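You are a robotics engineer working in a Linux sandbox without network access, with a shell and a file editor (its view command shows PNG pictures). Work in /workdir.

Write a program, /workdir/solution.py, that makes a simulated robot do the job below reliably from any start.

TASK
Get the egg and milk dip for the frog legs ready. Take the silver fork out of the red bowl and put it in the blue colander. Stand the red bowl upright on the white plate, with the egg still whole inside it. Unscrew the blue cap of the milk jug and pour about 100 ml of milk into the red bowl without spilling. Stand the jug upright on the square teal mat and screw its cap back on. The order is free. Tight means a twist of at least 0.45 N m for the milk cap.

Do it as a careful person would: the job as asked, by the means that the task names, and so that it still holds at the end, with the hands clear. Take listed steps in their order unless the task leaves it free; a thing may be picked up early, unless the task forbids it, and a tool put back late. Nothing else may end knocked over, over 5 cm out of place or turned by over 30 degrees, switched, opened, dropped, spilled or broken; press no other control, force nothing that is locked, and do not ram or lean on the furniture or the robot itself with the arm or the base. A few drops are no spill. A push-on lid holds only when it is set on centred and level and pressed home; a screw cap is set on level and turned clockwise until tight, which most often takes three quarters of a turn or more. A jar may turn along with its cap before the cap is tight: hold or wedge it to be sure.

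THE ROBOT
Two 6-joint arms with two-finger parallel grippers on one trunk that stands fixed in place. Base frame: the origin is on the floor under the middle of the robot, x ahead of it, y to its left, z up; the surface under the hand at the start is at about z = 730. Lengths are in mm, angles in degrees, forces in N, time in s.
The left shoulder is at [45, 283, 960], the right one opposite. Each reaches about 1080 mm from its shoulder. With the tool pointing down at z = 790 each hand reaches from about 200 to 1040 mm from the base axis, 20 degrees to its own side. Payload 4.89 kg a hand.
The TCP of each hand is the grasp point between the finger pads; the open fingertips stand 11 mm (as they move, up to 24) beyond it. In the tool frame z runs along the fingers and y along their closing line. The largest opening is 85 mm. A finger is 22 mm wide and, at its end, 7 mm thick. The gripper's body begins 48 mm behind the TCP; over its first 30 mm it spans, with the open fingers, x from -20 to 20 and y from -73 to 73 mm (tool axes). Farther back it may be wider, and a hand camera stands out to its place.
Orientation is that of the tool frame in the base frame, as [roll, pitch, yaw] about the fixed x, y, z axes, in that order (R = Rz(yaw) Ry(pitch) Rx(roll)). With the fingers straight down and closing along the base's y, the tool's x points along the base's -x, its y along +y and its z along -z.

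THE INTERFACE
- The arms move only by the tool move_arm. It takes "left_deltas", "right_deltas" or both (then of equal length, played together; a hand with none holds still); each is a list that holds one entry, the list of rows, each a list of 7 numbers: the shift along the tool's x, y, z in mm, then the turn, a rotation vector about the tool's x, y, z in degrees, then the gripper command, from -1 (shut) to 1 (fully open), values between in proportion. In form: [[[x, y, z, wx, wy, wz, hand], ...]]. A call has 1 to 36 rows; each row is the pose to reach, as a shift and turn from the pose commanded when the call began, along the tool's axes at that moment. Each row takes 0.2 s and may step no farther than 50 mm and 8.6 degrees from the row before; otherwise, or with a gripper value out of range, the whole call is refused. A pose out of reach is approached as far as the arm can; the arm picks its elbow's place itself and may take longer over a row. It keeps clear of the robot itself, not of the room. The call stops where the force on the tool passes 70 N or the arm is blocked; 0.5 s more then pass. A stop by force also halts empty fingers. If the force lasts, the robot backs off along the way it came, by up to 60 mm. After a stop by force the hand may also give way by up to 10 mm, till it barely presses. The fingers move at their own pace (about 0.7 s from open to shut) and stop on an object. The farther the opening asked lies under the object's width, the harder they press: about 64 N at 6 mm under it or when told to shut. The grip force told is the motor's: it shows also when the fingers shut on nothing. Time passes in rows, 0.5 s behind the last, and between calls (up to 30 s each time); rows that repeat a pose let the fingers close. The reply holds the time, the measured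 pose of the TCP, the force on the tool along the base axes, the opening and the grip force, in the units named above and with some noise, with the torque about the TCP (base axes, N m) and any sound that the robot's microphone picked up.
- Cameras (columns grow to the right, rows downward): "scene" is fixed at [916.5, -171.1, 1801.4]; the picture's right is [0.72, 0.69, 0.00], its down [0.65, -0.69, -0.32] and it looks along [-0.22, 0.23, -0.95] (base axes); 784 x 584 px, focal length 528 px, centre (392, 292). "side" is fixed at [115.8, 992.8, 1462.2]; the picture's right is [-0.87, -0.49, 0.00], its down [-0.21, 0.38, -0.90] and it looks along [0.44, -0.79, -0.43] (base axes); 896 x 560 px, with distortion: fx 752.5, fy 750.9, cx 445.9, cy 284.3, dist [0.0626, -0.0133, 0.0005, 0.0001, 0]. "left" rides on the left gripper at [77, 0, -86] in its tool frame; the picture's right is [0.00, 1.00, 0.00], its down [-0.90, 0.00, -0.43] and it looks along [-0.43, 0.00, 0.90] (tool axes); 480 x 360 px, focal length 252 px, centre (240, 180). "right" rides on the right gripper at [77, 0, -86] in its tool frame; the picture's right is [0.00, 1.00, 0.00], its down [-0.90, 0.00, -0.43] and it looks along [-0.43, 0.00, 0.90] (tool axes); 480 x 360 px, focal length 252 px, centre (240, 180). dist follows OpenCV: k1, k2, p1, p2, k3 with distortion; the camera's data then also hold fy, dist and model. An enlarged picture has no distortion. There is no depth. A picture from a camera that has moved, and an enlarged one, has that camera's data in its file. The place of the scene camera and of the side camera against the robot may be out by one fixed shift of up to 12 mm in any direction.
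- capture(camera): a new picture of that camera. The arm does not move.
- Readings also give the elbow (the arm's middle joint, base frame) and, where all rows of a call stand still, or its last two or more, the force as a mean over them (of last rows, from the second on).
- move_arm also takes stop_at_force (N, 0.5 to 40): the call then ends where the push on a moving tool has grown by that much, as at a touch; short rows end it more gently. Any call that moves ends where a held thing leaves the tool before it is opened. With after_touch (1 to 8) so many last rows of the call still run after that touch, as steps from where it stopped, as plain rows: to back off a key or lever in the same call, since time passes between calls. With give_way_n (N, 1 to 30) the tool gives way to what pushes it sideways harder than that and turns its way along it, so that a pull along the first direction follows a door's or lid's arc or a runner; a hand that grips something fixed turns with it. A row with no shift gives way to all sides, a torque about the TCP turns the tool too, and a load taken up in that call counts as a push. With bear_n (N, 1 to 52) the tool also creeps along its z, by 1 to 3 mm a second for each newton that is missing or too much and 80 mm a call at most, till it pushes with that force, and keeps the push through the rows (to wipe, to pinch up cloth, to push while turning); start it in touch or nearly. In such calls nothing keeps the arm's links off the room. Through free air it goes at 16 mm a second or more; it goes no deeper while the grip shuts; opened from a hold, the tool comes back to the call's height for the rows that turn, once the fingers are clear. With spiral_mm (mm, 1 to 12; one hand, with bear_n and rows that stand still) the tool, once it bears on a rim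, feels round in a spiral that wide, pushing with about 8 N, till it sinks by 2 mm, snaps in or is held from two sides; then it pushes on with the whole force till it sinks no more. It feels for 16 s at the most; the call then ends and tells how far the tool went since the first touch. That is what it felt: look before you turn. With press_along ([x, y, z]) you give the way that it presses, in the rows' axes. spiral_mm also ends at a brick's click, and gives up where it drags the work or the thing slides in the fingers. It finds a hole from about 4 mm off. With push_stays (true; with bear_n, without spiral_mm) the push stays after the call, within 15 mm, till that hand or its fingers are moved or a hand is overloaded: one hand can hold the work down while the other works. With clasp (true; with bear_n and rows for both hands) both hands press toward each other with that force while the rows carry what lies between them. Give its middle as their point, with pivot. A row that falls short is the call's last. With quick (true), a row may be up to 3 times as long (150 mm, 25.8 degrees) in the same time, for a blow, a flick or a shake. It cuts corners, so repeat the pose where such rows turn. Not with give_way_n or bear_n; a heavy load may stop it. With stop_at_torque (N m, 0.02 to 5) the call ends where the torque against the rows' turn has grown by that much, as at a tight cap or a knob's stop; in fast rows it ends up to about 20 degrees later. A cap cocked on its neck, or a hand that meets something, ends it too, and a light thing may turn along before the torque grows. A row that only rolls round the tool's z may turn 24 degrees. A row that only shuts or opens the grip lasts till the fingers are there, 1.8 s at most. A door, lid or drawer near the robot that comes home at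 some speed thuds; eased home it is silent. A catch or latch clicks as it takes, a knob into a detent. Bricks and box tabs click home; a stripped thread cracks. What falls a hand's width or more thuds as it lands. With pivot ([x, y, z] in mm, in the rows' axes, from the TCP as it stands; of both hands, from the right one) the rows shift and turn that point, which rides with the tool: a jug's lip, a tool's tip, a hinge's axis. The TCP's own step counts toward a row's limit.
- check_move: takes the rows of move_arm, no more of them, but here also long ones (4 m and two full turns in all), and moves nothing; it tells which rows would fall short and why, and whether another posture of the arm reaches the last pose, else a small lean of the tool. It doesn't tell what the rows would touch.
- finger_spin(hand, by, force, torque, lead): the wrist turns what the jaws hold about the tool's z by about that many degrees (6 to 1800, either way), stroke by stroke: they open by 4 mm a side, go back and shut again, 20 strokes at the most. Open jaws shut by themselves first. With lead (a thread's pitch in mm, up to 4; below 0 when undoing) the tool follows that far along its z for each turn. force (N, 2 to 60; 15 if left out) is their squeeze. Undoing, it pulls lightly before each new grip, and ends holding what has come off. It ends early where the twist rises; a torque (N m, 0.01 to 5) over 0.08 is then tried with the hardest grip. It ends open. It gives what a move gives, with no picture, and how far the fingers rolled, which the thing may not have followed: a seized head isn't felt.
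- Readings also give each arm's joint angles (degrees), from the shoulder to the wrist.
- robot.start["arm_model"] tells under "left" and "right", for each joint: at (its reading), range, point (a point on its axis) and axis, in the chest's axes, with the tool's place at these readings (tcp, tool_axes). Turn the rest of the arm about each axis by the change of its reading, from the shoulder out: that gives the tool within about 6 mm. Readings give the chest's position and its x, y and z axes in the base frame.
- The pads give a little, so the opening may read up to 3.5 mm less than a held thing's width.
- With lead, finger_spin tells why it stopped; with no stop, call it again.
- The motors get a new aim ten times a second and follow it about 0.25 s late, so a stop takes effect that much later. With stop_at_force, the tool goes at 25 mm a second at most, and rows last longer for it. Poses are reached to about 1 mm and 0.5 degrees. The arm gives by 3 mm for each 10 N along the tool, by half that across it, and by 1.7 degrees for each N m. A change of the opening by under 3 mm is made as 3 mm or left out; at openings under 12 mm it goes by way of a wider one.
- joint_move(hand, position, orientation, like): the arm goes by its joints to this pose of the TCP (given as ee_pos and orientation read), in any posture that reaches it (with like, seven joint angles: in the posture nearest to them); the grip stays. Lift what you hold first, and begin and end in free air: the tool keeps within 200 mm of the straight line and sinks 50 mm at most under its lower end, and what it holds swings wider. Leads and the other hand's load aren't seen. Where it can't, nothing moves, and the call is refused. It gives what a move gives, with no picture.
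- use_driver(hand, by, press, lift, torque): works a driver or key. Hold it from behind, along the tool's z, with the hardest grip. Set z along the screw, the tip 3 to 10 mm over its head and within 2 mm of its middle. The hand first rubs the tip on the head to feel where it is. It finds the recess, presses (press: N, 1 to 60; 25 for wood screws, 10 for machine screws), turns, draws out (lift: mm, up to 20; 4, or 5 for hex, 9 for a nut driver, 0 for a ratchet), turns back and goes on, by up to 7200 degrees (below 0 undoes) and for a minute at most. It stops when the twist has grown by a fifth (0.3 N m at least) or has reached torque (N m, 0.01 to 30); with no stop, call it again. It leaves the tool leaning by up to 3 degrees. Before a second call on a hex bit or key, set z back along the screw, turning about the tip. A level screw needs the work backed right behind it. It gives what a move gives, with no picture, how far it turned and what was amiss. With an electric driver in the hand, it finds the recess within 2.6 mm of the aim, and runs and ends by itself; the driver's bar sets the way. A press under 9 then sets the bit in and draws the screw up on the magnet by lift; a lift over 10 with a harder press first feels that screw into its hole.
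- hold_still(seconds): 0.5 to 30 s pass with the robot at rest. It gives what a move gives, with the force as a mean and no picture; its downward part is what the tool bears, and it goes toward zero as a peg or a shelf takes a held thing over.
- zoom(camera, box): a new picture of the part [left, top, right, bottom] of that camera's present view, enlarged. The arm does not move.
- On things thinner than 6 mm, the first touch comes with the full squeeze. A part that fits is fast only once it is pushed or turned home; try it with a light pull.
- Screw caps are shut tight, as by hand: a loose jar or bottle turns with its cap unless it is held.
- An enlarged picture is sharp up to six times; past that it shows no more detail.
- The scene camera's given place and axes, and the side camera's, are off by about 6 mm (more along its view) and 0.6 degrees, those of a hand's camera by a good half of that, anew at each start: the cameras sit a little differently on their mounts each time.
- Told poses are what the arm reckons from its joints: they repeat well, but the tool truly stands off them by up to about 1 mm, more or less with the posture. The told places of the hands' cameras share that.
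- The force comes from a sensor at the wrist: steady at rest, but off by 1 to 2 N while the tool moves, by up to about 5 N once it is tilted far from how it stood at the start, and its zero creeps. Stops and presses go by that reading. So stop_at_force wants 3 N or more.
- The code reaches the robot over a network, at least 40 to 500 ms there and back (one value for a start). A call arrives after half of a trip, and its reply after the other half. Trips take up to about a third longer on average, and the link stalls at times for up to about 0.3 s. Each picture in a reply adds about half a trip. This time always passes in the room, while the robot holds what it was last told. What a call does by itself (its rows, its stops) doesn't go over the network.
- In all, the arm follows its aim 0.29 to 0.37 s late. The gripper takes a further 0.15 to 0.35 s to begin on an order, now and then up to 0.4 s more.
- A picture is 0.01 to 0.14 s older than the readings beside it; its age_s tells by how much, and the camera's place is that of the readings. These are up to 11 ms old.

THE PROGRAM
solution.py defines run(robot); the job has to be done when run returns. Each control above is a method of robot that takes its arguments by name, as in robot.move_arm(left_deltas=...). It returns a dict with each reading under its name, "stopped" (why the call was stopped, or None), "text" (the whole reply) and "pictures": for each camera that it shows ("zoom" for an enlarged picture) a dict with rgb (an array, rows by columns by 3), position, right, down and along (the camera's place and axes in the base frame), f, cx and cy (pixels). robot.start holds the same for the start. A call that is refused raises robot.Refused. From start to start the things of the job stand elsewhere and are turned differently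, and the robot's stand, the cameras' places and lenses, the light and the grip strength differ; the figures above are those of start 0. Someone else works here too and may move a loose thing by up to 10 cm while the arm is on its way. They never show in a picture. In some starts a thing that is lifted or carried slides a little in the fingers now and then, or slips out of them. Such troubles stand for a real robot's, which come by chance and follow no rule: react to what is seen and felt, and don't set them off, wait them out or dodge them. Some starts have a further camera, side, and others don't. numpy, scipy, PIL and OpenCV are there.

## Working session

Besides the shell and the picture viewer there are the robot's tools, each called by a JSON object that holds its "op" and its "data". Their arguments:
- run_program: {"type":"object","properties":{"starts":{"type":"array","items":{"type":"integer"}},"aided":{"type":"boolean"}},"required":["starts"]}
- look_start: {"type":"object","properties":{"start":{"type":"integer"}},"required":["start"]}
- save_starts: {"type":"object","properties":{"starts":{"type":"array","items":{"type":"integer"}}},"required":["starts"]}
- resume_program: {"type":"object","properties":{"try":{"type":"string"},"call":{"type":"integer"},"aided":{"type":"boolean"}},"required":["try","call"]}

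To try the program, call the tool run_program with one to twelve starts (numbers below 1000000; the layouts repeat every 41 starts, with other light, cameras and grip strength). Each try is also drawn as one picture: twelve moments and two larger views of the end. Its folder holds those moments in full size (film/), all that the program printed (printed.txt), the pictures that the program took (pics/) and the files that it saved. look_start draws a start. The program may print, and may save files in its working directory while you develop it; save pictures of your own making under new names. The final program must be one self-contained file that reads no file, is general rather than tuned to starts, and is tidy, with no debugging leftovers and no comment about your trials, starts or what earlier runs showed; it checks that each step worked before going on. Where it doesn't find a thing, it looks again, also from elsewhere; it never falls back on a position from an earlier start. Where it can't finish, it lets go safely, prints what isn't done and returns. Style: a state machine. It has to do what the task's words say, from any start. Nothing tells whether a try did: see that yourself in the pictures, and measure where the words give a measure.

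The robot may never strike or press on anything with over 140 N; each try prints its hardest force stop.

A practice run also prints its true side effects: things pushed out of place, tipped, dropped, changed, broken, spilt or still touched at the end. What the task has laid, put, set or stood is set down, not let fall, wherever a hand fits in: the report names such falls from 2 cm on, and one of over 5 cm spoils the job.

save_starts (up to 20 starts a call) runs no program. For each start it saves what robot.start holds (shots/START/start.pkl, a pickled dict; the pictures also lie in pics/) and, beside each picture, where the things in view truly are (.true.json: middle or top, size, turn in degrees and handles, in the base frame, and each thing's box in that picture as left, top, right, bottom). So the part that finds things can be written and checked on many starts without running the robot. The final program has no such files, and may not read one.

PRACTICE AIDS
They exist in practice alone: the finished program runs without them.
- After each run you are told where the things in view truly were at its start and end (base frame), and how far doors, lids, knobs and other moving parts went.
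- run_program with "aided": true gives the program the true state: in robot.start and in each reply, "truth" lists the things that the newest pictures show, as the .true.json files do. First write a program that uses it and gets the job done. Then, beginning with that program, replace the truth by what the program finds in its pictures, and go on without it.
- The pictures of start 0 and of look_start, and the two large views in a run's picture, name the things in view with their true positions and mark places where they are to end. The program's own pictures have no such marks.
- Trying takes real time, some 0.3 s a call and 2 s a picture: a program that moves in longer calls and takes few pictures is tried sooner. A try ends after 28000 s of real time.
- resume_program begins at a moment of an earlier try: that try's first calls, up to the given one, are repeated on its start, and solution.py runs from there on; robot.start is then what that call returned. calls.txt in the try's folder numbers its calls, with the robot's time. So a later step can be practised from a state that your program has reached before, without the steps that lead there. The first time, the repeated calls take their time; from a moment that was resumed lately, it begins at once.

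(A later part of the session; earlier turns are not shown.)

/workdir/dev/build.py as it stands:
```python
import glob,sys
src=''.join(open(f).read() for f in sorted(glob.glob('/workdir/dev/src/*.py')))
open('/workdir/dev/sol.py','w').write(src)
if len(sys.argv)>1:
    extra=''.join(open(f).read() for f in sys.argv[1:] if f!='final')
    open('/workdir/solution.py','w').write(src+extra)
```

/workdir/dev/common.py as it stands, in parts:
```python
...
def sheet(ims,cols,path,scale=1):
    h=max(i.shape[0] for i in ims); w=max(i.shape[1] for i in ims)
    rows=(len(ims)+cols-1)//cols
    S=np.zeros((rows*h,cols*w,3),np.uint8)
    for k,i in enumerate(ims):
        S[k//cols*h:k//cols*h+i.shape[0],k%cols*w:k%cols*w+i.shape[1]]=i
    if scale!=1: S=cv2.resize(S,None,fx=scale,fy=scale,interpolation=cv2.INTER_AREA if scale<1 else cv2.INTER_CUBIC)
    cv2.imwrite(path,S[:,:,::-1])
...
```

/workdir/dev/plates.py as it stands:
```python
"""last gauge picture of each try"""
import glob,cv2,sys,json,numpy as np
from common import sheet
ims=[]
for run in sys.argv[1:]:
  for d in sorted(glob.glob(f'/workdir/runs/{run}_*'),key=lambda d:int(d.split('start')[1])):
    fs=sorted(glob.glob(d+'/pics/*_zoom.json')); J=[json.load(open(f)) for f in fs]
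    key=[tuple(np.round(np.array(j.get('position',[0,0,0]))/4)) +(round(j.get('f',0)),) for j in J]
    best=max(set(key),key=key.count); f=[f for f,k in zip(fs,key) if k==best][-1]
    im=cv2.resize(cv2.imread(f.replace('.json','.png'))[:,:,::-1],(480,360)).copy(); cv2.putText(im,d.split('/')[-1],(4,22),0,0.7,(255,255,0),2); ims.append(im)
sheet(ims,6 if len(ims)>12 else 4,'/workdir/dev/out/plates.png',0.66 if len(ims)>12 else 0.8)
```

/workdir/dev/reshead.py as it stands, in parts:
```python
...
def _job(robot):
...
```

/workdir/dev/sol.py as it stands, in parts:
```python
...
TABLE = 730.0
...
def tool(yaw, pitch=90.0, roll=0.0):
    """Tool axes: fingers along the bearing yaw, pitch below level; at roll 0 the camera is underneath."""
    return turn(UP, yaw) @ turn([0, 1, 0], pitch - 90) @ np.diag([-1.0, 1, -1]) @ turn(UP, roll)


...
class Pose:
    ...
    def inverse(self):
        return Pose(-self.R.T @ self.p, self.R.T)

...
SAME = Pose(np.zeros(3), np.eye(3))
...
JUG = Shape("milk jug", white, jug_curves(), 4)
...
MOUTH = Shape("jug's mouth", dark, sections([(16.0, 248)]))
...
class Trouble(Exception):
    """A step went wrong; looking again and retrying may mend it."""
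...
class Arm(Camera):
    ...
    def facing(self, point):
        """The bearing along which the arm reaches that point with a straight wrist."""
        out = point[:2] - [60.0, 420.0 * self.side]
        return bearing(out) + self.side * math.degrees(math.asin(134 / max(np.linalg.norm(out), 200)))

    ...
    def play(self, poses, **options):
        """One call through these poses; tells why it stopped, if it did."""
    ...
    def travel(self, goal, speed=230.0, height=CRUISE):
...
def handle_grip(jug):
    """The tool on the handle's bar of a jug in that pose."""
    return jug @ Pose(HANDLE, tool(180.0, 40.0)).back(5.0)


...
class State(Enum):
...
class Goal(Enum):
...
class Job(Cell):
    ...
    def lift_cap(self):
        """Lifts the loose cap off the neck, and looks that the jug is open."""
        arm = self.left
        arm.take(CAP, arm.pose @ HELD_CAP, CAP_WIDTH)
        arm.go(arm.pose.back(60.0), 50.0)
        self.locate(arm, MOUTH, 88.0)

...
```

```bash
cd /workdir/runs/041_start54; grep -E " (left|right) p" log.txt | sed -n 12,60p | cut -c1-250; cat seen.txt; grep -E "capture left|zoom<zoom<screw" log.txt | cut -c1-80
```

```text
21 t513.2 move_arm  play<grip<let_go<_to_right<run<<module> left p[485, -80, 1266] w62.3 g0.1 F[0.9, 1.5, -0.3] M[-0.16, -0.02, -0.24]
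22 t515.5 move_arm  play<follow<go<run<<module><_run_code left p[498, -97, 1253] w62.3 g0.1 F[0.8, 1.7, -0.1] M[-0.16, -0.02, -0.23]
23 t517.6 move_arm  play<grip<take<run<<module><_run_code left p[498, -97, 1253] w42.2 g63.2 F[0.6, 4.1, -0.2] M[-0.04, 0.01, -0.34]
24 t519.1 move_arm  play<grip<take<run<<module><_run_code left p[498, -97, 1252] w42.2 g21.1 F[0.9, 3.3, 0.1] M[-0.18, 0.03, -0.2]
25 t521.0 move_arm  play<grip<let_go<leave<run<<module> right p[502, -99, 1250] w61.9 g0.0 F[-1.6, -1.3, -5.4] M[0.31, 0.65, -0.09]
26 t523.5 move_arm  play<follow<go<leave<run<<module> right p[539, -147, 1207] w61.9 g0.0 F[-1.7, -1.5, -5.0] M[0.26, 0.63, -0.11]
27 t528.7 move_arm  play<follow<travel<run<<module><_run_code right p[360, -520, 1169] w85.1 g0.1 F[1.2, 0.7, 0.2] M[-0.09, 0.19, 0.0]
28 t535.1 move_arm  play<follow<travel<run<<module><_run_code left p[361, 520, 1169] w42.2 g20.6 F[0.2, -0.3, -0.1] M[0.05, 0.01, -0.02]
29 t538.9 move_arm  play<follow<travel<locate<find_jug<hold_jug left p[550, 126, 1098] w42.2 g20.7 F[0.2, 0.1, 0.2] M[-0.01, 0.04, -0.01]
32 t545.2 move_arm  play<follow<hold_jug<run<run<<module> right p[447, 83, 965] w85.1 g0.0 F[-1.2, -1.1, -1.0] M[0.18, -0.16, 0.02]
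34 t547.6 move_arm  play<follow<go<reach<hold_jug<run right p[456, 90, 955] w47.1 g0.1 F[-1.9, -0.6, -0.6] M[0.11, -0.16, -0.05]
35 t551.1 move_arm  play<feel<reach<hold_jug<run<run right p[487, 118, 919] w47.1 g0.0 F[-1.6, -0.7, -0.9] M[0.13, -0.17, -0.02]
36 t553.5 move_arm  play<grip<take<hold_jug<run<run right p[487, 119, 919] w15.6 g63.5 F[-2.3, 0.0, -0.7] M[0.19, -0.08, 0.06]
37 t555.7 move_arm  play<follow<travel<locate<screw_on<run left p[587, 139, 1091] w42.2 g19.8 F[-0.2, -0.1, 0.2] M[0.0, -0.03, -0.01]
39 t558.3 move_arm  play<follow<travel<screw_on<run<run left p[528, 153, 1080] w41.0 g17.7 F[0.4, -0.2, 0.0] M[0.05, 0.05, -0.01]
41 t561.4 move_arm  play<follow<go<lower<screw_on<run left p[529, 154, 1012] w41.0 g18.6 F[0.3, 0.4, 0.9] M[-0.05, 0.05, 0.0]
42 t565.8 move_arm  play<feel<lower<screw_on<run<run left p[530, 153, 981] w41.0 g19.0 F[0.4, -1.7, 0.6] M[0.02, 0.01, 0.03] STOP stopped in row 18 (left hand): the force on the tool changed by as much as was asked; the commanded pose now lies on the
43 t567.7 move_arm  play<grip<let_go<screw_on<run<run left p[529, 154, 982] w55.5 g0.1 F[-0.1, -0.2, 0.1] M[0.04, -0.02, -0.01]
44 t569.6 move_arm  play<grip<let_go<recover<run<run left p[529, 154, 982] w70.3 g0.2 F[0.0, -0.4, 0.6] M[0.06, 0.0, -0.01]
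45 t572.2 move_arm  play<follow<go<recover<run<run left p[530, 154, 1032] w70.3 g0.1 F[0.0, 0.2, 0.4] M[-0.04, 0.0, -0.03]
46 t574.3 move_arm  play<follow<travel<recover<run<run left p[529, 154, 1090] w85.1 g0.1 F[0.5, 0.0, -0.1] M[0.01, 0.06, -0.02]
47 t577.8 move_arm  play<follow<travel<recover<run<run left p[359, 519, 1170] w85.1 g0.0 F[0.1, -0.2, 0.2] M[0.06, 0.0, -0.02]
48 t581.6 move_arm  play<follow<travel<fetch_cap<run<run left p[572, 143, 1108] w85.1 g0.1 F[0.5, 0.1, 0.5] M[-0.02, 0.08, 0.0]
50 t584.2 move_arm  play<follow<travel<fetch_cap<run<run left p[528, 154, 1081] w85.1 g0.0 F[0.2, -0.3, 0.5] M[0.06, 0.02, 0.0]
51 t586.4 move_arm  play<follow<go<reach<fetch_cap<run left p[528, 154, 1052] w62.3 g0.1 F[0.6, 0.1, 0.4] M[-0.02, 0.08, 0.0]
52 t589.9 move_arm  play<feel<reach<fetch_cap<run<run left p[528, 154, 996] w62.3 g0.2 F[0.4, -0.2, 0.5] M[0.04, 0.06, 0.0]
53 t592.2 move_arm  play<grip<take<lift_cap<fetch_cap<run left p[528, 154, 997] w42.6 g63.2 F[0.1, -3.2, 0.5] M[0.05, 0.09, 0.04]
54 t593.7 move_arm  play<grip<take<lift_cap<fetch_cap<run left p[528, 154, 996] w42.9 g21.4 F[0.5, -1.8, 0.4] M[0.08, 0.07, 0.01]
55 t596.8 move_arm  play<follow<go<lift_cap<fetch_cap<run left p[528, 154, 1056] w42.9 g21.5 F[0.4, 0.1, -0.4] M[-0.02, 0.06, -0.03]
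56 t598.8 move_arm  play<follow<travel<locate<lift_cap<fetch_cap left p[528, 154, 1090] w42.9 g21.6 F[0.3, 0.1, 0.2] M[-0.02, 0.04, -0.03]
57 t601.0 move_arm  play<follow<travel<locate<lift_cap<fetch_cap left p[587, 137, 1091] w42.6 g21.6 F[-0.5, -0.2, 0.0] M[0.01, -0.06, -0.03]
60 t604.1 move_arm  play<follow<travel<screw_on<run<run left p[527, 154, 1081] w42.6 g21.7 F[0.5, -0.3, 0.2] M[0.05, 0.06, -0.01]
62 t607.1 move_arm  play<follow<go<lower<screw_on<run left p[529, 152, 1024] w42.6 g21.5 F[0.2, -0.3, 0.5] M[0.05, 0.03, -0.01]
63 t611.1 move_arm  play<feel<lower<screw_on<run<run left p[529, 153, 996] w42.6 g21.6 F[0.3, 0.9, 0.8] M[-0.01, -0.02, 0.02] STOP stopped in row 16 (left hand): the force on the tool changed by as much as was asked; the commanded pose now lies on th
64 t613.0 move_arm  play<grip<let_go<screw_on<run<run left p[529, 152, 996] w55.5 g0.1 F[0.5, 0.0, 0.5] M[0.0, 0.06, -0.01]
65 t614.9 move_arm  play<follow<go<screw_on<run<run left p[528, 154, 995] w55.5 g0.0 F[-0.1, -0.1, 1.0] M[0.03, -0.02, 0.0]
66 t645.2 finger_spin  spin<screw_on<run<run<<module><_run_code left p[526, 151, 994] w63.1 g0.0 F[0.0, 0.1, 0.4] M[0.0, 0.0, -0.01] STOP the twist at the wrist rose to the torque asked for fingers rolled=250.0 || fingers rolled: 250.0 || strokes: 4
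67 t646.7 move_arm  play<grip<let_go<leave<screw_on<run left p[526, 151, 994] w66.1 g0.0 F[-0.2, 0.1, 0.4] M[0.0, -0.03, -0.02]
68 t649.2 move_arm  play<follow<go<leave<screw_on<run left p[528, 151, 1069] w66.1 g0.0 F[-0.1, 0.4, 0.5] M[-0.05, -0.02, -0.02]
69 t651.3 move_arm  play<grip<let_go<leave<screw_on<run right p[487, 118, 919] w47.5 g0.1 F[-1.5, -1.2, -0.5] M[0.16, -0.13, 0.02]
70 t653.9 move_arm  play<follow<go<leave<screw_on<run right p[445, 80, 967] w47.5 g0.0 F[-1.2, -1.4, -0.6] M[0.21, -0.1, 0.03]
71 t656.7 move_arm  play<follow<travel<locate<screw_on<run left p[570, 141, 1108] w85.1 g0.0 F[0.1, 0.5, 0.1] M[-0.07, 0.01, 0.0]
73 t660.9 move_arm  play<follow<travel<review<run<run left p[361, 521, 1169] w85.1 g0.0 F[0.2, -0.4, 0.0] M[0.08, 0.01, -0.01]
74 t663.3 move_arm  play<follow<travel<review<run<run right p[444, 80, 1090] w85.1 g0.0 F[-1.4, -1.1, -1.1] M[0.19, -0.15, 0.0]
75 t667.8 move_arm  play<follow<travel<review<run<run right p[359, -520, 1169] w85.1 g0.0 F[-0.5, 0.5, 0.0] M[-0.07, -0.05, -0.01]
30 left jug's mouth [507.0, 139.3, 734.0] -> [527.4, 154.3, 734.0] MOVED 25
33 left jug's mouth [527.4, 154.3, 734.0] -> [527.5, 154.5, 734.0] 
38 left jug's mouth [527.5, 154.5, 734.0] -> [527.9, 153.8, 734.0] 
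40 cap in fingers score 0.75 [ 0.4 -0.4 28.8]
58 left jug's mouth [527.9, 153.8, 734.0] -> [527.8, 153.6, 734.0] 
59 left jug's mouth [527.8, 153.6, 734.0] -> [527.9, 153.6, 734.0] 
61 cap in fingers score 0.77 [-0.4 -0.2 -0.5]
72 left jug's cap [527.9, 153.6, 734.0] -> [527.0, 150.0, 735.4] 
76 scene red bowl [369.4, -59.8, 736.3] -> [366.5, -59.0, 732.5] 
77 scene white plate [369.0, -60.0, 730.0] -> [368.5, -58.9, 730.0] 
78 scene jug's cap [527.0, 150.0, 735.4] -> [525.4, 153.2, 730.0] 
79 scene teal mat [511.4, 136.7, 730.0] -> [511.0, 136.5, 730.0] 
1 t471.3 capture left look<__init__<__init__<__init__<__init__<_init2
4 t471.3 capture left _mounts<_job<run<<module><_run_code<_run_module_as_main
5 t471.3 capture left look<_mounts<_job<run<<module><_run_code
40 t558.3 zoom left zoom<zoom<screw_on<run<run<<module>
49 t581.6 capture left look<fetch_cap<run<run<<module><_run_code
61 t604.1 zoom left zoom<zoom<screw_on<run<run<<module>
```

```bash
cd /workdir/runs/041_start54; grep -E " (left|right) p" log.txt | sed -n 1,12p | cut -c1-250; ls film; cat calls.txt | sed -n 218,245p | tr '\n' ';'
```

```text
10 t476.9 move_arm  play<grip<let_go<leave<_to_right<run right p[424, 67, 966] w46.7 g0.1 F[-1.9, -0.9, -0.8] M[0.16, -0.19, -0.04]
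11 t479.4 move_arm  play<follow<go<leave<_to_right<run right p[379, 29, 1013] w46.7 g0.0 F[-1.1, -0.5, -1.2] M[0.16, -0.14, 0.0]
12 t481.5 move_arm  play<follow<travel<_to_right<run<<module> right p[380, 29, 1090] w85.1 g0.0 F[-1.8, -1.3, -1.5] M[0.24, -0.23, 0.0]
13 t485.8 move_arm  play<follow<travel<_to_right<run<<module> right p[361, -519, 1172] w85.1 g0.1 F[0.5, 0.6, 0.7] M[-0.1, 0.08, 0.0]
14 t489.6 move_arm  play<follow<travel<_to_right<run<<module> left p[360, 520, 1170] w42.6 g21.5 F[-0.1, 0.1, -0.2] M[-0.01, -0.02, 0.0]
15 t496.0 move_arm  play<follow<travel<_to_right<run<<module> left p[485, -81, 1266] w42.6 g21.6 F[1.0, 2.2, -0.6] M[-0.22, -0.01, -0.3]
16 t501.1 move_arm  play<follow<travel<_to_right<run<<module> right p[547, -156, 1198] w85.1 g0.1 F[-1.0, -2.0, -5.6] M[0.29, 0.6, -0.07]
17 t503.2 move_arm  play<follow<go<reach<_to_right<run right p[529, -135, 1219] w62.3 g0.0 F[-1.5, -1.8, -6.1] M[0.35, 0.68, -0.13]
18 t506.8 move_arm  play<feel<reach<_to_right<run<<module> right p[500, -100, 1250] w62.3 g0.0 F[-1.4, -1.3, -5.6] M[0.35, 0.65, -0.08]
19 t508.9 move_arm  play<grip<take<_to_right<run<<module> right p[501, -100, 1250] w42.9 g62.4 F[1.8, 2.3, -5.2] M[0.64, 0.91, -0.35]
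20 t511.2 move_arm  play<grip<take<_to_right<run<<module> right p[502, -99, 1250] w42.9 g21.6 F[0.3, -0.1, -5.5] M[0.19, 0.65, 0.15]
21 t513.2 move_arm  play<grip<let_go<_to_right<run<<module> left p[485, -80, 1266] w62.3 g0.1 F[0.9, 1.5, -0.3] M[-0.16, -0.02, -0.24]
00_307s.png
01_343s.png
02_380s.png
03_401s.png
04_446s.png
05_471s.png
06_475s.png
07_475s.png
08_529s.png
09_558s.png
10_645s.png
11_670s.png
218 468.1 s zoom;219 471.0 s move_arm;220 471.3 s zoom;221 471.8 s capture;222 472.2 s capture;223 472.6 s capture;224 473.1 s capture;225 473.5 s capture;226 473.9 s capture;227 474.3 s capture;228 474.8 s capture;229 475.2 s capture;230 476.9 s move_arm;231 479.4 s move_arm;232 481.5 s move_arm;233 485.8 s move_arm;234 489.6 s move_arm;235 496.0 s move_arm;236 501.1 s move_arm;237 503.2 s move_arm;238 506.8 s move_arm;239 508.9 s move_arm;240 511.2 s move_arm;241 513.2 s move_arm;242 515.5 s move_arm;243 517.6 s move_arm;244 519.1 s move_arm;245 521.0 s move_arm;
```

```bash
cd /workdir/runs/041_start54; python3 - <<'EOF'
import cv2,numpy as np,sys
sys.path.insert(0,'/workdir/dev')
from common import *
ims=[cv2.imread(f'film/{n}.png')[:,:,::-1] for n in ('07_475s','08_529s','09_558s','11_670s')]
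print(ims[0].shape)
ims=[cv2.resize(i[int(i.shape[0]*.12):int(i.shape[0]*.5),int(i.shape[1]*.42):int(i.shape[1]*.8)],(520,390),interpolation=cv2.INTER_CUBIC) for i in ims]
sheet(ims,2,'/workdir/v/out.png')
EOF
```

```text
(400, 640, 3)
```

View /workdir/v/out.png

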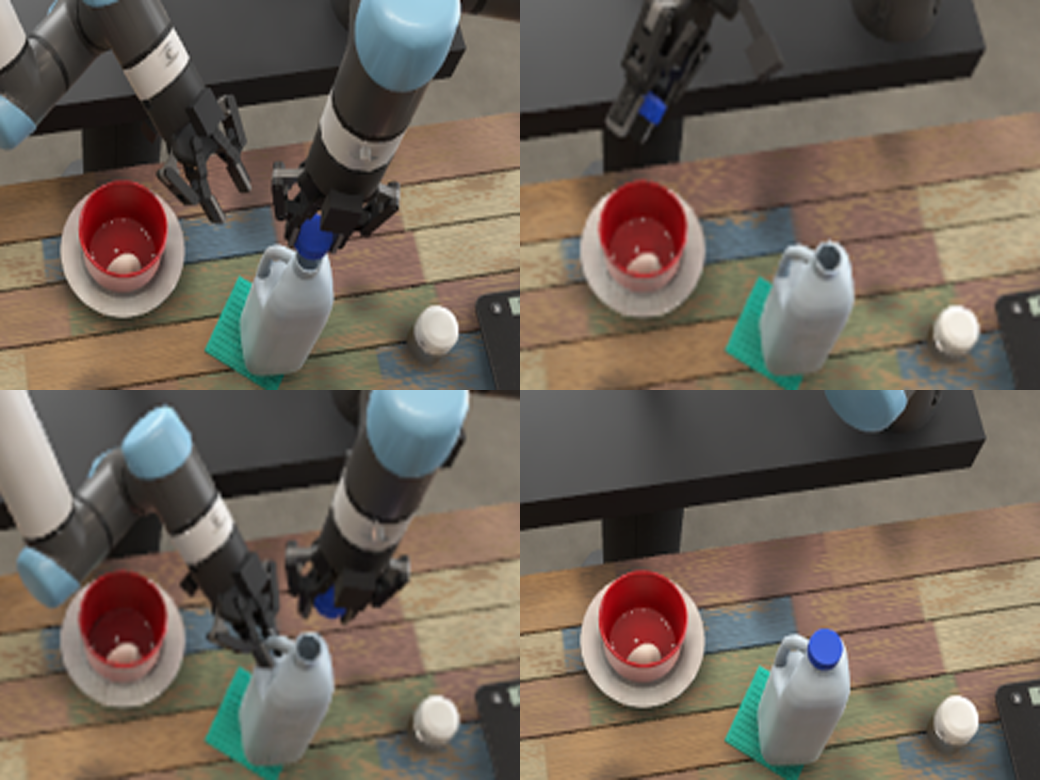

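```bash
cd /workdir/dev; cat > res4.py <<'EOF'

def run(robot):
    j = _job(robot)
    j.done.discard(Goal.MILK)
    j.at[MOUTH] = np.array([511.9, 136.0, 734.3])
    l, r = j.left, j.right
    l.load = None
    l.opening = r.opening = 0.0
    r.load, r.load_width, r.grasp = JUG, 15.7, handle_grip(SAME).inverse()
    r.taken_from = r.place
    j.lift_cap()
    fired = []
    regard = j.regard_jug
    def regard_jug():
        good = regard()
        fired.append(1)
        return good and len(fired) > 1
    j.regard_jug = regard_jug
    screw = j.screw_on
    dropped = []
    def screw_on():
        if not dropped:
            dropped.append(1)
            q = np.array([900.0, 235.0, TABLE + 40])
            l.travel(Pose(q, tool(l.facing(q))))
            l.opening = 62.0
            try:
                l.play([l.pose] * 4)
            finally:
                l.opening = 39.0
        return screw()
    j.screw_on = screw_on
    j.run()
EOF
python3 build.py dbg.py reshead.py res4.py
```

```text
(no output)
```

{"op": "resume_program", "data": {"try": "038_start54", "call": 135}}

```text
start 54: the program ran to its end; ended at 735 s after 185 calls; force stops 0; side effects: none; picture: runs/042_start54/film.png
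truly, at the start (base frame, mm): fork middle [895.0, -245.0, 877.0], turned 85.0 degrees; colander middle [870.0, 41.0, 780.0], turned -90.0 degrees; red bowl middle [907.0, -270.0, 861.0], turned -90.0 degrees; dinner plate middle [369.0, -60.0, 742.0], turned -3.0 degrees; milk jug middle [906.0, 232.0, 854.0], turned -66.0 degrees; silicone trivet middle [511.0, 136.0, 732.0], turned -37.0 degrees; hot plate plug middle [550.0, -662.0, 812.0], turned -180.0 degrees; tongs middle [335.0, -415.0, 745.0], turned -90.0 degrees; dial middle [560.0, 400.0, 778.0], turned to 0.0 degrees (shut 0.0, open 355.0)
truly, at the end (base frame, mm): fork middle [863.0, 42.0, 762.0], turned -165.0 degrees; colander middle [870.0, 41.0, 780.0], turned -90.0 degrees; red bowl middle [369.0, -61.0, 775.0], turned -89.0 degrees; dinner plate middle [369.0, -60.0, 742.0], turned -4.0 degrees; milk jug middle [510.0, 135.0, 858.0], turned -100.0 degrees; silicone trivet middle [511.0, 136.0, 732.0], turned -37.0 degrees; hot plate plug middle [550.0, -662.0, 812.0], turned -180.0 degrees; tongs middle [335.0, -415.0, 745.0], turned -90.0 degrees
truly, parts that move: dial turns from 0 (shut) to 355 (open) degrees: 0 at the start, 0 to 0 on the way, 0 at the end; kitchen scale tare button slides from 0 (shut) to 2 (open) mm: -0 at the start, -0 to -0 on the way, -0 at the end
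The jug has slid in the fingers, and is to be set down and taken anew.
Poured about 98 ml.
SCREW_ON: the jug's cap slipped out of the fingers
The dip is ready.
```

```bash
cd /workdir/runs/042_start54; grep -E "fingers|MOVED|fallen" seen.txt; grep -E " left p" log.txt | awk '{print $1,$4,$9,$10}' | awk '{k=$3; if(k!=l) print; l=k}' | head -40; cd /workdir/dev; python3 plates.py 040 042
```

```text
24 jug in fingers score 0.80 swing 3 handle [ 0.2 -0.  -4. ]
32 jug in fingers score 0.59 swing 4 handle [  0.8   0.  -12. ]
56 jug in fingers score 0.80 swing 1 handle [-0. -0. -2.]
108 jug in fingers score 0.62 swing 4 handle [-0.1 -0.  -2. ]
140 left fallen cap [898.1, 237.9, 730.0] -> [898.3, 237.8, 730.7] 
144 left fallen cap [898.3, 237.8, 730.7] -> [899.4, 237.9, 731.0] 
166 cap in fingers score 0.84 [ 1.   0.9 -2.3]
10 play<grip<take<lift_cap<run<<module> w42.6 g62.5
125 play<screw_on<run<run<<module><_run_code w62.3 g0.0
126 play<grip<let_go<recover<run<run w77.5 g0.1
128 play<follow<travel<recover<run<run w85.1 g0.1
145 play<grip<fetch_cap<run<run<<module> w0.0 g34.7
149 play<follow<go<reach<take_loose_cap<fetch_cap w57.8 g0.0
151 play<grip<take<take_loose_cap<fetch_cap<run w42.6 g63.3
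170 play<grip<let_go<screw_on<screw_on<run w55.5 g0.1
172 spin<screw_on<screw_on<run<run<<module> w63.1 g0.1
173 play<grip<let_go<leave<screw_on<screw_on w66.1 g0.0
177 play<follow<travel<locate<screw_on<screw_on w85.1 g0.0
```

View /workdir/runs/042_start54/film.png

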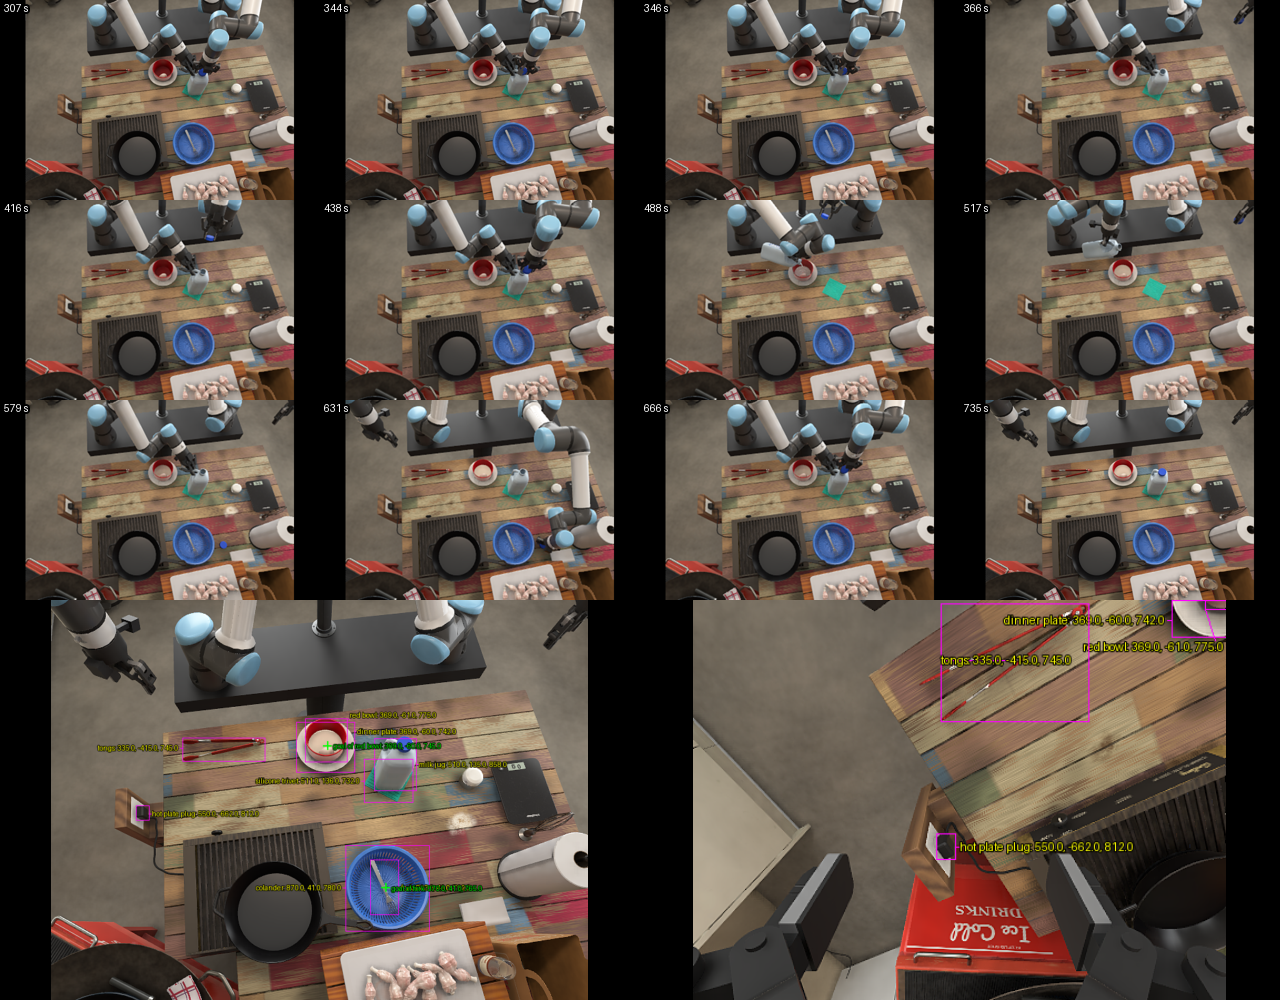

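```bash
cd /workdir/dev; cat > res5.py <<'EOF'

def run(robot):
    j = _job(robot)
    j.done.discard(Goal.MILK)
    j.at[MOUTH] = np.array([511.9, 136.0, 734.3])
    l, r = j.left, j.right
    l.load = None
    l.opening = r.opening = 0.0
    r.load, r.load_width, r.grasp = JUG, 15.7, handle_grip(SAME).inverse()
    r.taken_from = r.place
    j.lift_cap()
    j.setbacks[State.POUR] = 3
    def dose(bowl, yaw):
        raise Trouble("injected")
    j.dose = dose
    j.run()
EOF
python3 build.py dbg.py reshead.py res5.py
```

```text
(no output)
```

{"op": "resume_program", "data": {"try": "038_start54", "call": 135}}

```text
start 54: the program ran to its end; ended at 471 s after 52 calls; force stops 0; side effects: none; picture: runs/043_start54/film.png
truly, at the start (base frame, mm): fork middle [895.0, -245.0, 877.0], turned 85.0 degrees; colander middle [870.0, 41.0, 780.0], turned -90.0 degrees; red bowl middle [907.0, -270.0, 861.0], turned -90.0 degrees; dinner plate middle [369.0, -60.0, 742.0], turned -3.0 degrees; milk jug middle [906.0, 232.0, 854.0], turned -66.0 degrees; silicone trivet middle [511.0, 136.0, 732.0], turned -37.0 degrees; hot plate plug middle [550.0, -662.0, 812.0], turned -180.0 degrees; tongs middle [335.0, -415.0, 745.0], turned -90.0 degrees; dial middle [560.0, 400.0, 778.0], turned to 0.0 degrees (shut 0.0, open 355.0)
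truly, at the end (base frame, mm): fork middle [863.0, 42.0, 762.0], turned -165.0 degrees; colander middle [870.0, 41.0, 780.0], turned -90.0 degrees; red bowl middle [369.0, -61.0, 775.0], turned -89.0 degrees; dinner plate middle [369.0, -60.0, 742.0], turned -4.0 degrees; milk jug middle [505.0, 134.0, 858.0], turned -93.0 degrees; silicone trivet middle [511.0, 135.0, 732.0], turned -37.0 degrees; hot plate plug middle [550.0, -662.0, 812.0], turned -180.0 degrees; tongs middle [335.0, -415.0, 745.0], turned -90.0 degrees; milk cap middle [511.0, 138.0, 982.0], turned -117.0 degrees
truly, parts that move: dial turns from 0 (shut) to 355 (open) degrees: 0 at the start, 0 to 0 on the way, 0 at the end
POUR: injected
POUR: injected
Not done: the jug on the mat, the milk in the bowl, the cap tight again
```

```bash
cd /workdir/dev; python3 build.py; cat t48.py; cat t41.py; cat dry.py; nproc
```

```text
"""pour yaw / post room statistics over seeds"""
import sys, sol, time; import dry as D
from dry import *
mv='mv' in sys.argv; a=[x for x in sys.argv[1:] if x!='mv']; seeds=[int(x) for x in a[0].split(',')]; starts=[int(x) for x in a[1:]] or range(41)
r0=Cell.roomiest
def roomiest(self,options,room,enough=35.0):
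    t=time.process_time(); o=r0(self,options,room,enough)
    if sys._getframe(1).f_code.co_name=='pour': log.append((round(float(o)) if np.isscalar(o) else 'post',round(room(o)),round(time.process_time()-t,1)))
    return o
Cell.roomiest=roomiest
for seed in seeds:
  for s in starts:
    log=[]; D.rng=np.random.default_rng(seed*1000+s); W=world(s); W['o']=W['jug']-[856,282,730]; n=shove(W) if mv else None; pl=W['plate'].round()[:2]
    f=D.dry(load(s),W); bad={k:v for k,v in f.worst.items() if v[0]<(10 if k!='slack' else -1)}
    print(seed,s,n,pl,log,bad,f.msgs,flush=True)
import sys, sol, traceback; import dry as D
from dry import *
seed,s=int(sys.argv[1]),int(sys.argv[2])
D.rng=np.random.default_rng(seed*1000+s); W=world(s); W['o']=W['jug']-[856,282,730]; n=shove(W) if len(sys.argv)<5 else None; print({k:np.round(v) for k,v in W.items()})
def parts(self,arm,poses,near=(),meanwhile=()):
    sl=arm.slack(poses)
    if sl<0: return ('slack',round(max(sl,-999)),[None if posture(arm.side,p) is None else posture(arm.side,p)[0].round().tolist() for p in (poses[0],poses[-1])])
    other=self.left if arm is self.right else self.right
    balls=np.vstack([arm.balls(p) for p in poses])
    d={'slack':3*sl,'trunk':beside(balls,*TRUNK),'base':beside(balls,*BASE),'other':min(between(balls,other.balls(p)) for p in meanwhile or [other.pose])}
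    for sh,f in self.at.items():
        if sh not in near: d[sh.name]=beside(balls,at_height(f,0),max(sh.radius,60),f[2]+sh.top)
    k=min(d,key=d.get); return (k,round(d[k]))
hist=[]
r0=Cell.room
def room(self,arm,poses,near=(),meanwhile=()):
    hist.append((arm.name,poses[-1].p.round().tolist(),parts(self,arm,poses,near,meanwhile))); return r0(self,arm,poses,near,meanwhile)
Cell.room=room
def rec(self):
    for h in hist[-int(sys.argv[3]):]: print(h)
    raise SystemExit
Job.recover=rec
D.dry(load(s),W)
"""kinematic dry run with perception stubbed by truth"""
import sys, time, sol
from sol import *
from common import load, truth
rng=np.random.default_rng(0); NOISE=1
class Refused(Exception): pass
class Fake:
    Refused=Refused
    def __init__(s,S):
        s.start={k:v for k,v in S.items() if k!='pictures'}; s.P=S['pictures']; s.r=dict(s.start); s.n=0; s.job=None; s.worst={}; s.t=0
    def pose(s,h): return Pose(np.array(s.r[h+'_ee_pos'],float),Rotation.from_euler('xyz',s.r[h+'_orientation'],degrees=True).as_matrix())
    def rep(s,**k): s.n+=1; s.t+=0.8; s.r['time']=s.t; return {**s.r,'stopped':None,**k}
    def capture(s,camera): return s.rep(pictures={camera:s.P[camera]})
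    def zoom(s,camera,box): return s.rep(pictures={'zoom':s.P[camera]})
    def hold_still(s,seconds): s.t+=seconds; return s.rep()
    def finger_spin(s,hand,by,**k): return s.rep(**{'stopped':'come off' if by<0 else 'torque asked for','fingers rolled':250})
    def move_arm(s,left_deltas=None,right_deltas=None,stop_at_force=None):
        h='left' if left_deltas else 'right'; rows=(left_deltas or right_deltas)[0]; assert len(rows)<=36,len(rows)
        P0=s.pose(h); last=P0; j=s.job; arm=getattr(j,h); oth=j.left if h=='right' else j.right
        if stop_at_force and arm.load in (BOWL,JUG,CAP): rows=rows[:-15]
        for r in rows:
            P=P0@Pose(np.array(r[:3]),Rotation.from_rotvec(r[3:6],degrees=True).as_matrix()); d,a=last.gap(P); assert d<=50 and a<=8.6,(d,a)
            sl=arm.slack([last,P]); last=P; B=arm.balls(P); O=oth.balls(oth.pose)
            g={'slack':sl,'arms':between(B[:-2] if arm.load is None else arm.balls(P)[:34],O[:34]) if s.state in('UNSCREW','SCREW_ON') else between(B,O)}
            for n,(f,rad,top) in s.clutter.items(): g[n]=beside(B,np.array([*f,0.]),rad,top)
            for k,v in g.items():
                if v<s.worst.get(k,(1e9,))[0]: s.worst[k]=(round(max(v,-999)),s.state,h)
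        s.t+=0.2*len(rows)
        P=P@Pose(rng.normal(0,0.6*NOISE,3),Rotation.from_rotvec(rng.normal(0,0.15*NOISE,3),degrees=True).as_matrix())
        s.r[h+'_ee_pos']=P.p.tolist(); s.r[h+'_orientation']=Rotation.from_matrix(P.R).as_euler('xyz',degrees=True).tolist()
        w=(r[6]+1)*42.5; s.r[h+'_grip_width']=w if w>1 else s.want[h]
        return s.rep(stopped='touch' if stop_at_force and arm.load in (BOWL,JUG,CAP) else None)
def dry(S,W,handle=-111,fork=85,verbose=False):
    f=Fake(S); f.want={}; f.state=''; o=W['o'][:2]
    f.clutter={'towel':(o+[837,527],75,1050),'whisk':(o+[715,584],35,975),'timer':(o+[510,450],30,780),'crate':(o+[1170,60],200,965),'stove':(o+[810,-275],215,818)}
    class J(Job):
        def glance(s,cam,shape,within=25):
            s.link.call('capture',camera='scene')
            s.at[shape]=W[{BOWL:'bowl',PLATE:'plate',MAT:'mat',COLANDER:'col',CAP:'jug',MOUTH:'jug'}[shape]]+rng.normal(0,1.0*NOISE,3)*[1,1,.3]; return s.at[shape]
    def find_(view,shape,*a,**k): return Sighting(slanted(W[{BOWL:'bowl',PLATE:'plate',MAT:'mat',COLANDER:'col',CAP:'jug',MOUTH:'jug'}[shape]].copy(),0),1)
    sol.find=find_; sol.fit=lambda v,sh,place,*a,**k:Sighting(place,1); sol.calibrate=lambda v,p,z:(SAME,p[0],0)
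    W['h']=handle; W['f']=fork; sol.jug_in_fingers=lambda v,j:Sighting(j,1); sol.handle_bearing=lambda v,ft:W['h']+rng.normal(0,2*NOISE)
    sol.fork_in_bowl=lambda v,b:slanted(b+67*heading(W['f'])+79*UP,W['f'],34); sol.egg_in_bowl=lambda v,b:b+[29,0,26]; sol.fork_in_colander=lambda v,c:SAME
    sol.milk_level=lambda v,b:(W.__setitem__('m',max(W.get('m',0),np.degrees(np.arccos(j.right.place.R[2,2]))-92)*1) or W['m']*3)
    j=J(f); f.job=j
    for arm in (j.left,j.right):
        def take(shape,place,width,arm=arm): f.want[arm.name]=width; Arm.take(arm,shape,place,width)
        def let_go(o,arm=arm):
            if arm.load is BOWL: W['bowl']=arm.place.p; W['f']+=arm.place.yaw
            if arm.load is JUG: W['jug']=at_height(arm.place.p,734); W['h']=arm.place.yaw
            Arm.let_go(arm,o)
        arm.take=take; arm.let_go=let_go
    for st in State:
        if st is not State.DONE:
            def wrapd(m=getattr(j,st.name.lower()),n=st.name):
                f.state=n; return m()
            setattr(j,st.name.lower(),wrapd)
    f.msgs=[]; sol.print=lambda *a:f.msgs.append(a[0]) if not a[0].startswith(('   t','Poured','The dip')) else None
    j.run(); return f
def world(s):
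    T=truth(s); g=lambda n,z:at_height(T[n]['centre'],z)
    return dict(bowl=g('red bowl',823),plate=g('dinner plate',730),mat=g('silicone trivet',730),col=g('colander',730),jug=g('milk jug',730))
def shove(W):
    """moves one loose thing by up to 10 cm to a free place"""
    rad=dict(plate=100,mat=80,col=118,jug=62); o=(W['jug']-[856,282,730])
    fixed=[(o+[837,527,0],75),(o+[715,584,0],35),(o+[510,450,0],30),(o+[573,612,0],110),(o+[1170,60,0],200),(o+[770,-275,0],190)]
    for _ in range(100):
        n=rng.choice(['plate','mat','col','jug']); q=W[n]+heading(rng.uniform(0,360))*rng.uniform(40,100)
        if q[0]>290 and all(apart(q,W[m])>rad[n]+rad[m] for m in rad if m!=n) and all(apart(q,c)>rad[n]+r for c,r in fixed):
            W[n]=q; return n
if __name__=='__main__':
    a=sys.argv[1:]; seed=0; mv=False
    if a and a[0].startswith('s'): seed=int(a.pop(0)[1:])
    if a and a[0]=='mv': mv=True; a.pop(0)
    for s in map(int,a) if a else range(41):
        rng=np.random.default_rng(seed*1000+s); W=world(s); W['o']=W['jug']-[856,282,730]; n=shove(W) if mv else None; w0=W[n].round() if n else ''
        f=dry(load(s),W); bad={k:v for k,v in f.worst.items() if v[0]<(10 if k!='slack' else -1)}
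        if bad or f.msgs or a: print('seed',seed,'start',s,n,w0,f.n,round(f.t),bad,f.msgs,flush=True)
2
```

```bash
cd /workdir/dev; sed -i "s/s.r\[h+'_grip_width'\]=w if w>1 else s.want\[h\]/held=w<=1 or (arm.load is CAP); s.r[h+'_grip_width']=s.want[h] if held else w; s.r[h+'_gripper_force']=30*held/" dry.py; grep -n "gripper_force" dry.py | head -2; (timeout 560 python3 t48.py 31 $(seq 0 20) > lg/d31a.txt 2>&1 &) ; timeout 560 python3 t48.py 31 $(seq 21 40) > lg/d31b.txt 2>&1; sleep 5; cat lg/d31a.txt lg/d31b.txt | cut -c1-170
```

```text
31:        w=(r[6]+1)*42.5; held=w<=1 or (arm.load is CAP); s.r[h+'_grip_width']=s.want[h] if held else w; s.r[h+'_gripper_force']=30*heldbash: lg/d31a.txt: Not a directory
bash: lg/d31b.txt: Not a directory
cat: lg/d31a.txt: Not a directory
cat: lg/d31b.txt: Not a directory
```

```bash
cd /workdir/dev; export OMP_NUM_THREADS=1 OPENBLAS_NUM_THREADS=1; (timeout 560 python3 t48.py 31 $(seq 0 20) > out/d31a.txt 2>&1 &) ; timeout 560 python3 t48.py 31 $(seq 21 40) > out/d31b.txt 2>&1; sleep 10; cat out/d31a.txt out/d31b.txt | cut -c1-170
```

```text
31 0 None [ 461. -262.] [(23, 41, 2.1), ('post', 55, 0.1)] {} []
31 1 None [416.  60.] [(50, 39, 1.2), ('post', 55, 0.1)] {} []
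31 2 None [360. 152.] [(60, 8, 1.0), ('post', 37, 0.1)] {} []
31 3 None [ 466. -193.] [(23, 37, 1.5), ('post', 67, 0.1)] {} []
31 4 None [ 371. -207.] [(59, 29, 3.6), ('post', 15, 0.6)] {} []
31 5 None [ 427. -144.] [(45, 45, 1.7), ('post', 41, 0.2)] {} []
31 6 None [368. -95.] [(64, 51, 1.5), ('post', 42, 0.4)] {} []
31 7 None [372. -43.] [(65, 54, 1.5), ('post', 50, 0.4)] {} []
31 8 None [ 474. -121.] [(21, 37, 0.5), ('post', 70, 0.2)] {} []
31 9 None [433. -73.] [(43, 38, 1.5), ('post', 45, 0.1)] {} []
31 10 None [439.  30.] [(42, 39, 1.0), ('post', 68, 0.1)] {} []
31 11 None [ 376. -131.] [(60, 48, 1.4), ('post', 43, 0.4)] {} []
31 12 None [497.  95.] [(38, 68, 0.5), ('post', 70, 0.1)] {} []
31 13 None [369. -60.] [(63, 47, 1.6), ('post', 45, 0.4)] {} []
31 14 None [ 493. -281.] [(1, 59, 0.6), ('post', 70, 0.1)] {} []
31 15 None [562. -64.] [(23, 70, 0.6), ('post', 70, 0.1)] {} []
31 16 None [ 474. -348.] [(-9, 47, 0.4), ('post', 70, 0.1)] {} []
31 17 None [ 458. -256.] [(25, 39, 2.4), ('post', 52, 0.1)] {} []
31 18 None [461. -89.] [(30, 35, 1.1), ('post', 70, 0.1)] {} []
31 19 None [543.  78.] [(35, 54, 0.6), ('post', 70, 0.2)] {} []
31 21 None [372. -88.] [(59, 41, 1.1), ('post', 45, 0.5)] {} []
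31 22 None [ 550. -208.] [(9, 70, 0.5), ('post', 70, 0.1)] {} []
31 23 None [ 465. -248.] [(20, 39, 1.9), ('post', 60, 0.1)] {} []
31 24 None [ 402. -122.] [(54, 50, 1.2), ('post', 47, 0.5)] {} []
31 25 None [386. -44.] [(59, 45, 1.3), ('post', 39, 0.1)] {} []
31 26 None [ 463. -226.] [(23, 36, 1.9), ('post', 60, 0.1)] {} []
31 27 None [ 472. -136.] [(24, 40, 1.0), ('post', 68, 0.1)] {} []
31 28 None [ 473. -103.] [(22, 39, 0.5), ('post', 70, 0.1)] {} []
31 29 None [ 461. -125.] [(31, 42, 1.5), ('post', 66, 0.1)] {} []
31 30 None [ 357. -121.] [(67, 54, 1.4), ('post', 30, 0.6)] {} []
31 31 None [ 420. -103.] [(45, 39, 1.3), ('post', 42, 0.2)] {} []
31 32 None [ 517. -192.] [(11, 70, 0.5), ('post', 70, 0.1)] {} []
31 33 None [433.  -5.] [(44, 41, 1.5), ('post', 66, 0.1)] {} []
31 34 None [ 474. -305.] [(-3, 44, 0.5), ('post', 70, 0.2)] {} []
31 35 None [447.  18.] [(40, 43, 1.1), ('post', 69, 0.1)] {} []
31 36 None [ 569. -243.] [(5, 70, 0.4), ('post', 70, 0.1)] {} []
31 37 None [464.  26.] [(35, 46, 0.5), ('post', 70, 0.1)] {} []
31 38 None [497. -92.] [(23, 60, 0.5), ('post', 70, 0.1)] {} []
31 39 None [364. -51.] [(64, 44, 1.2), ('post', 40, 0.4)] {} []
31 40 None [ 422. -125.] [(42, 35, 1.4), ('post', 42, 0.2)] {} []
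```

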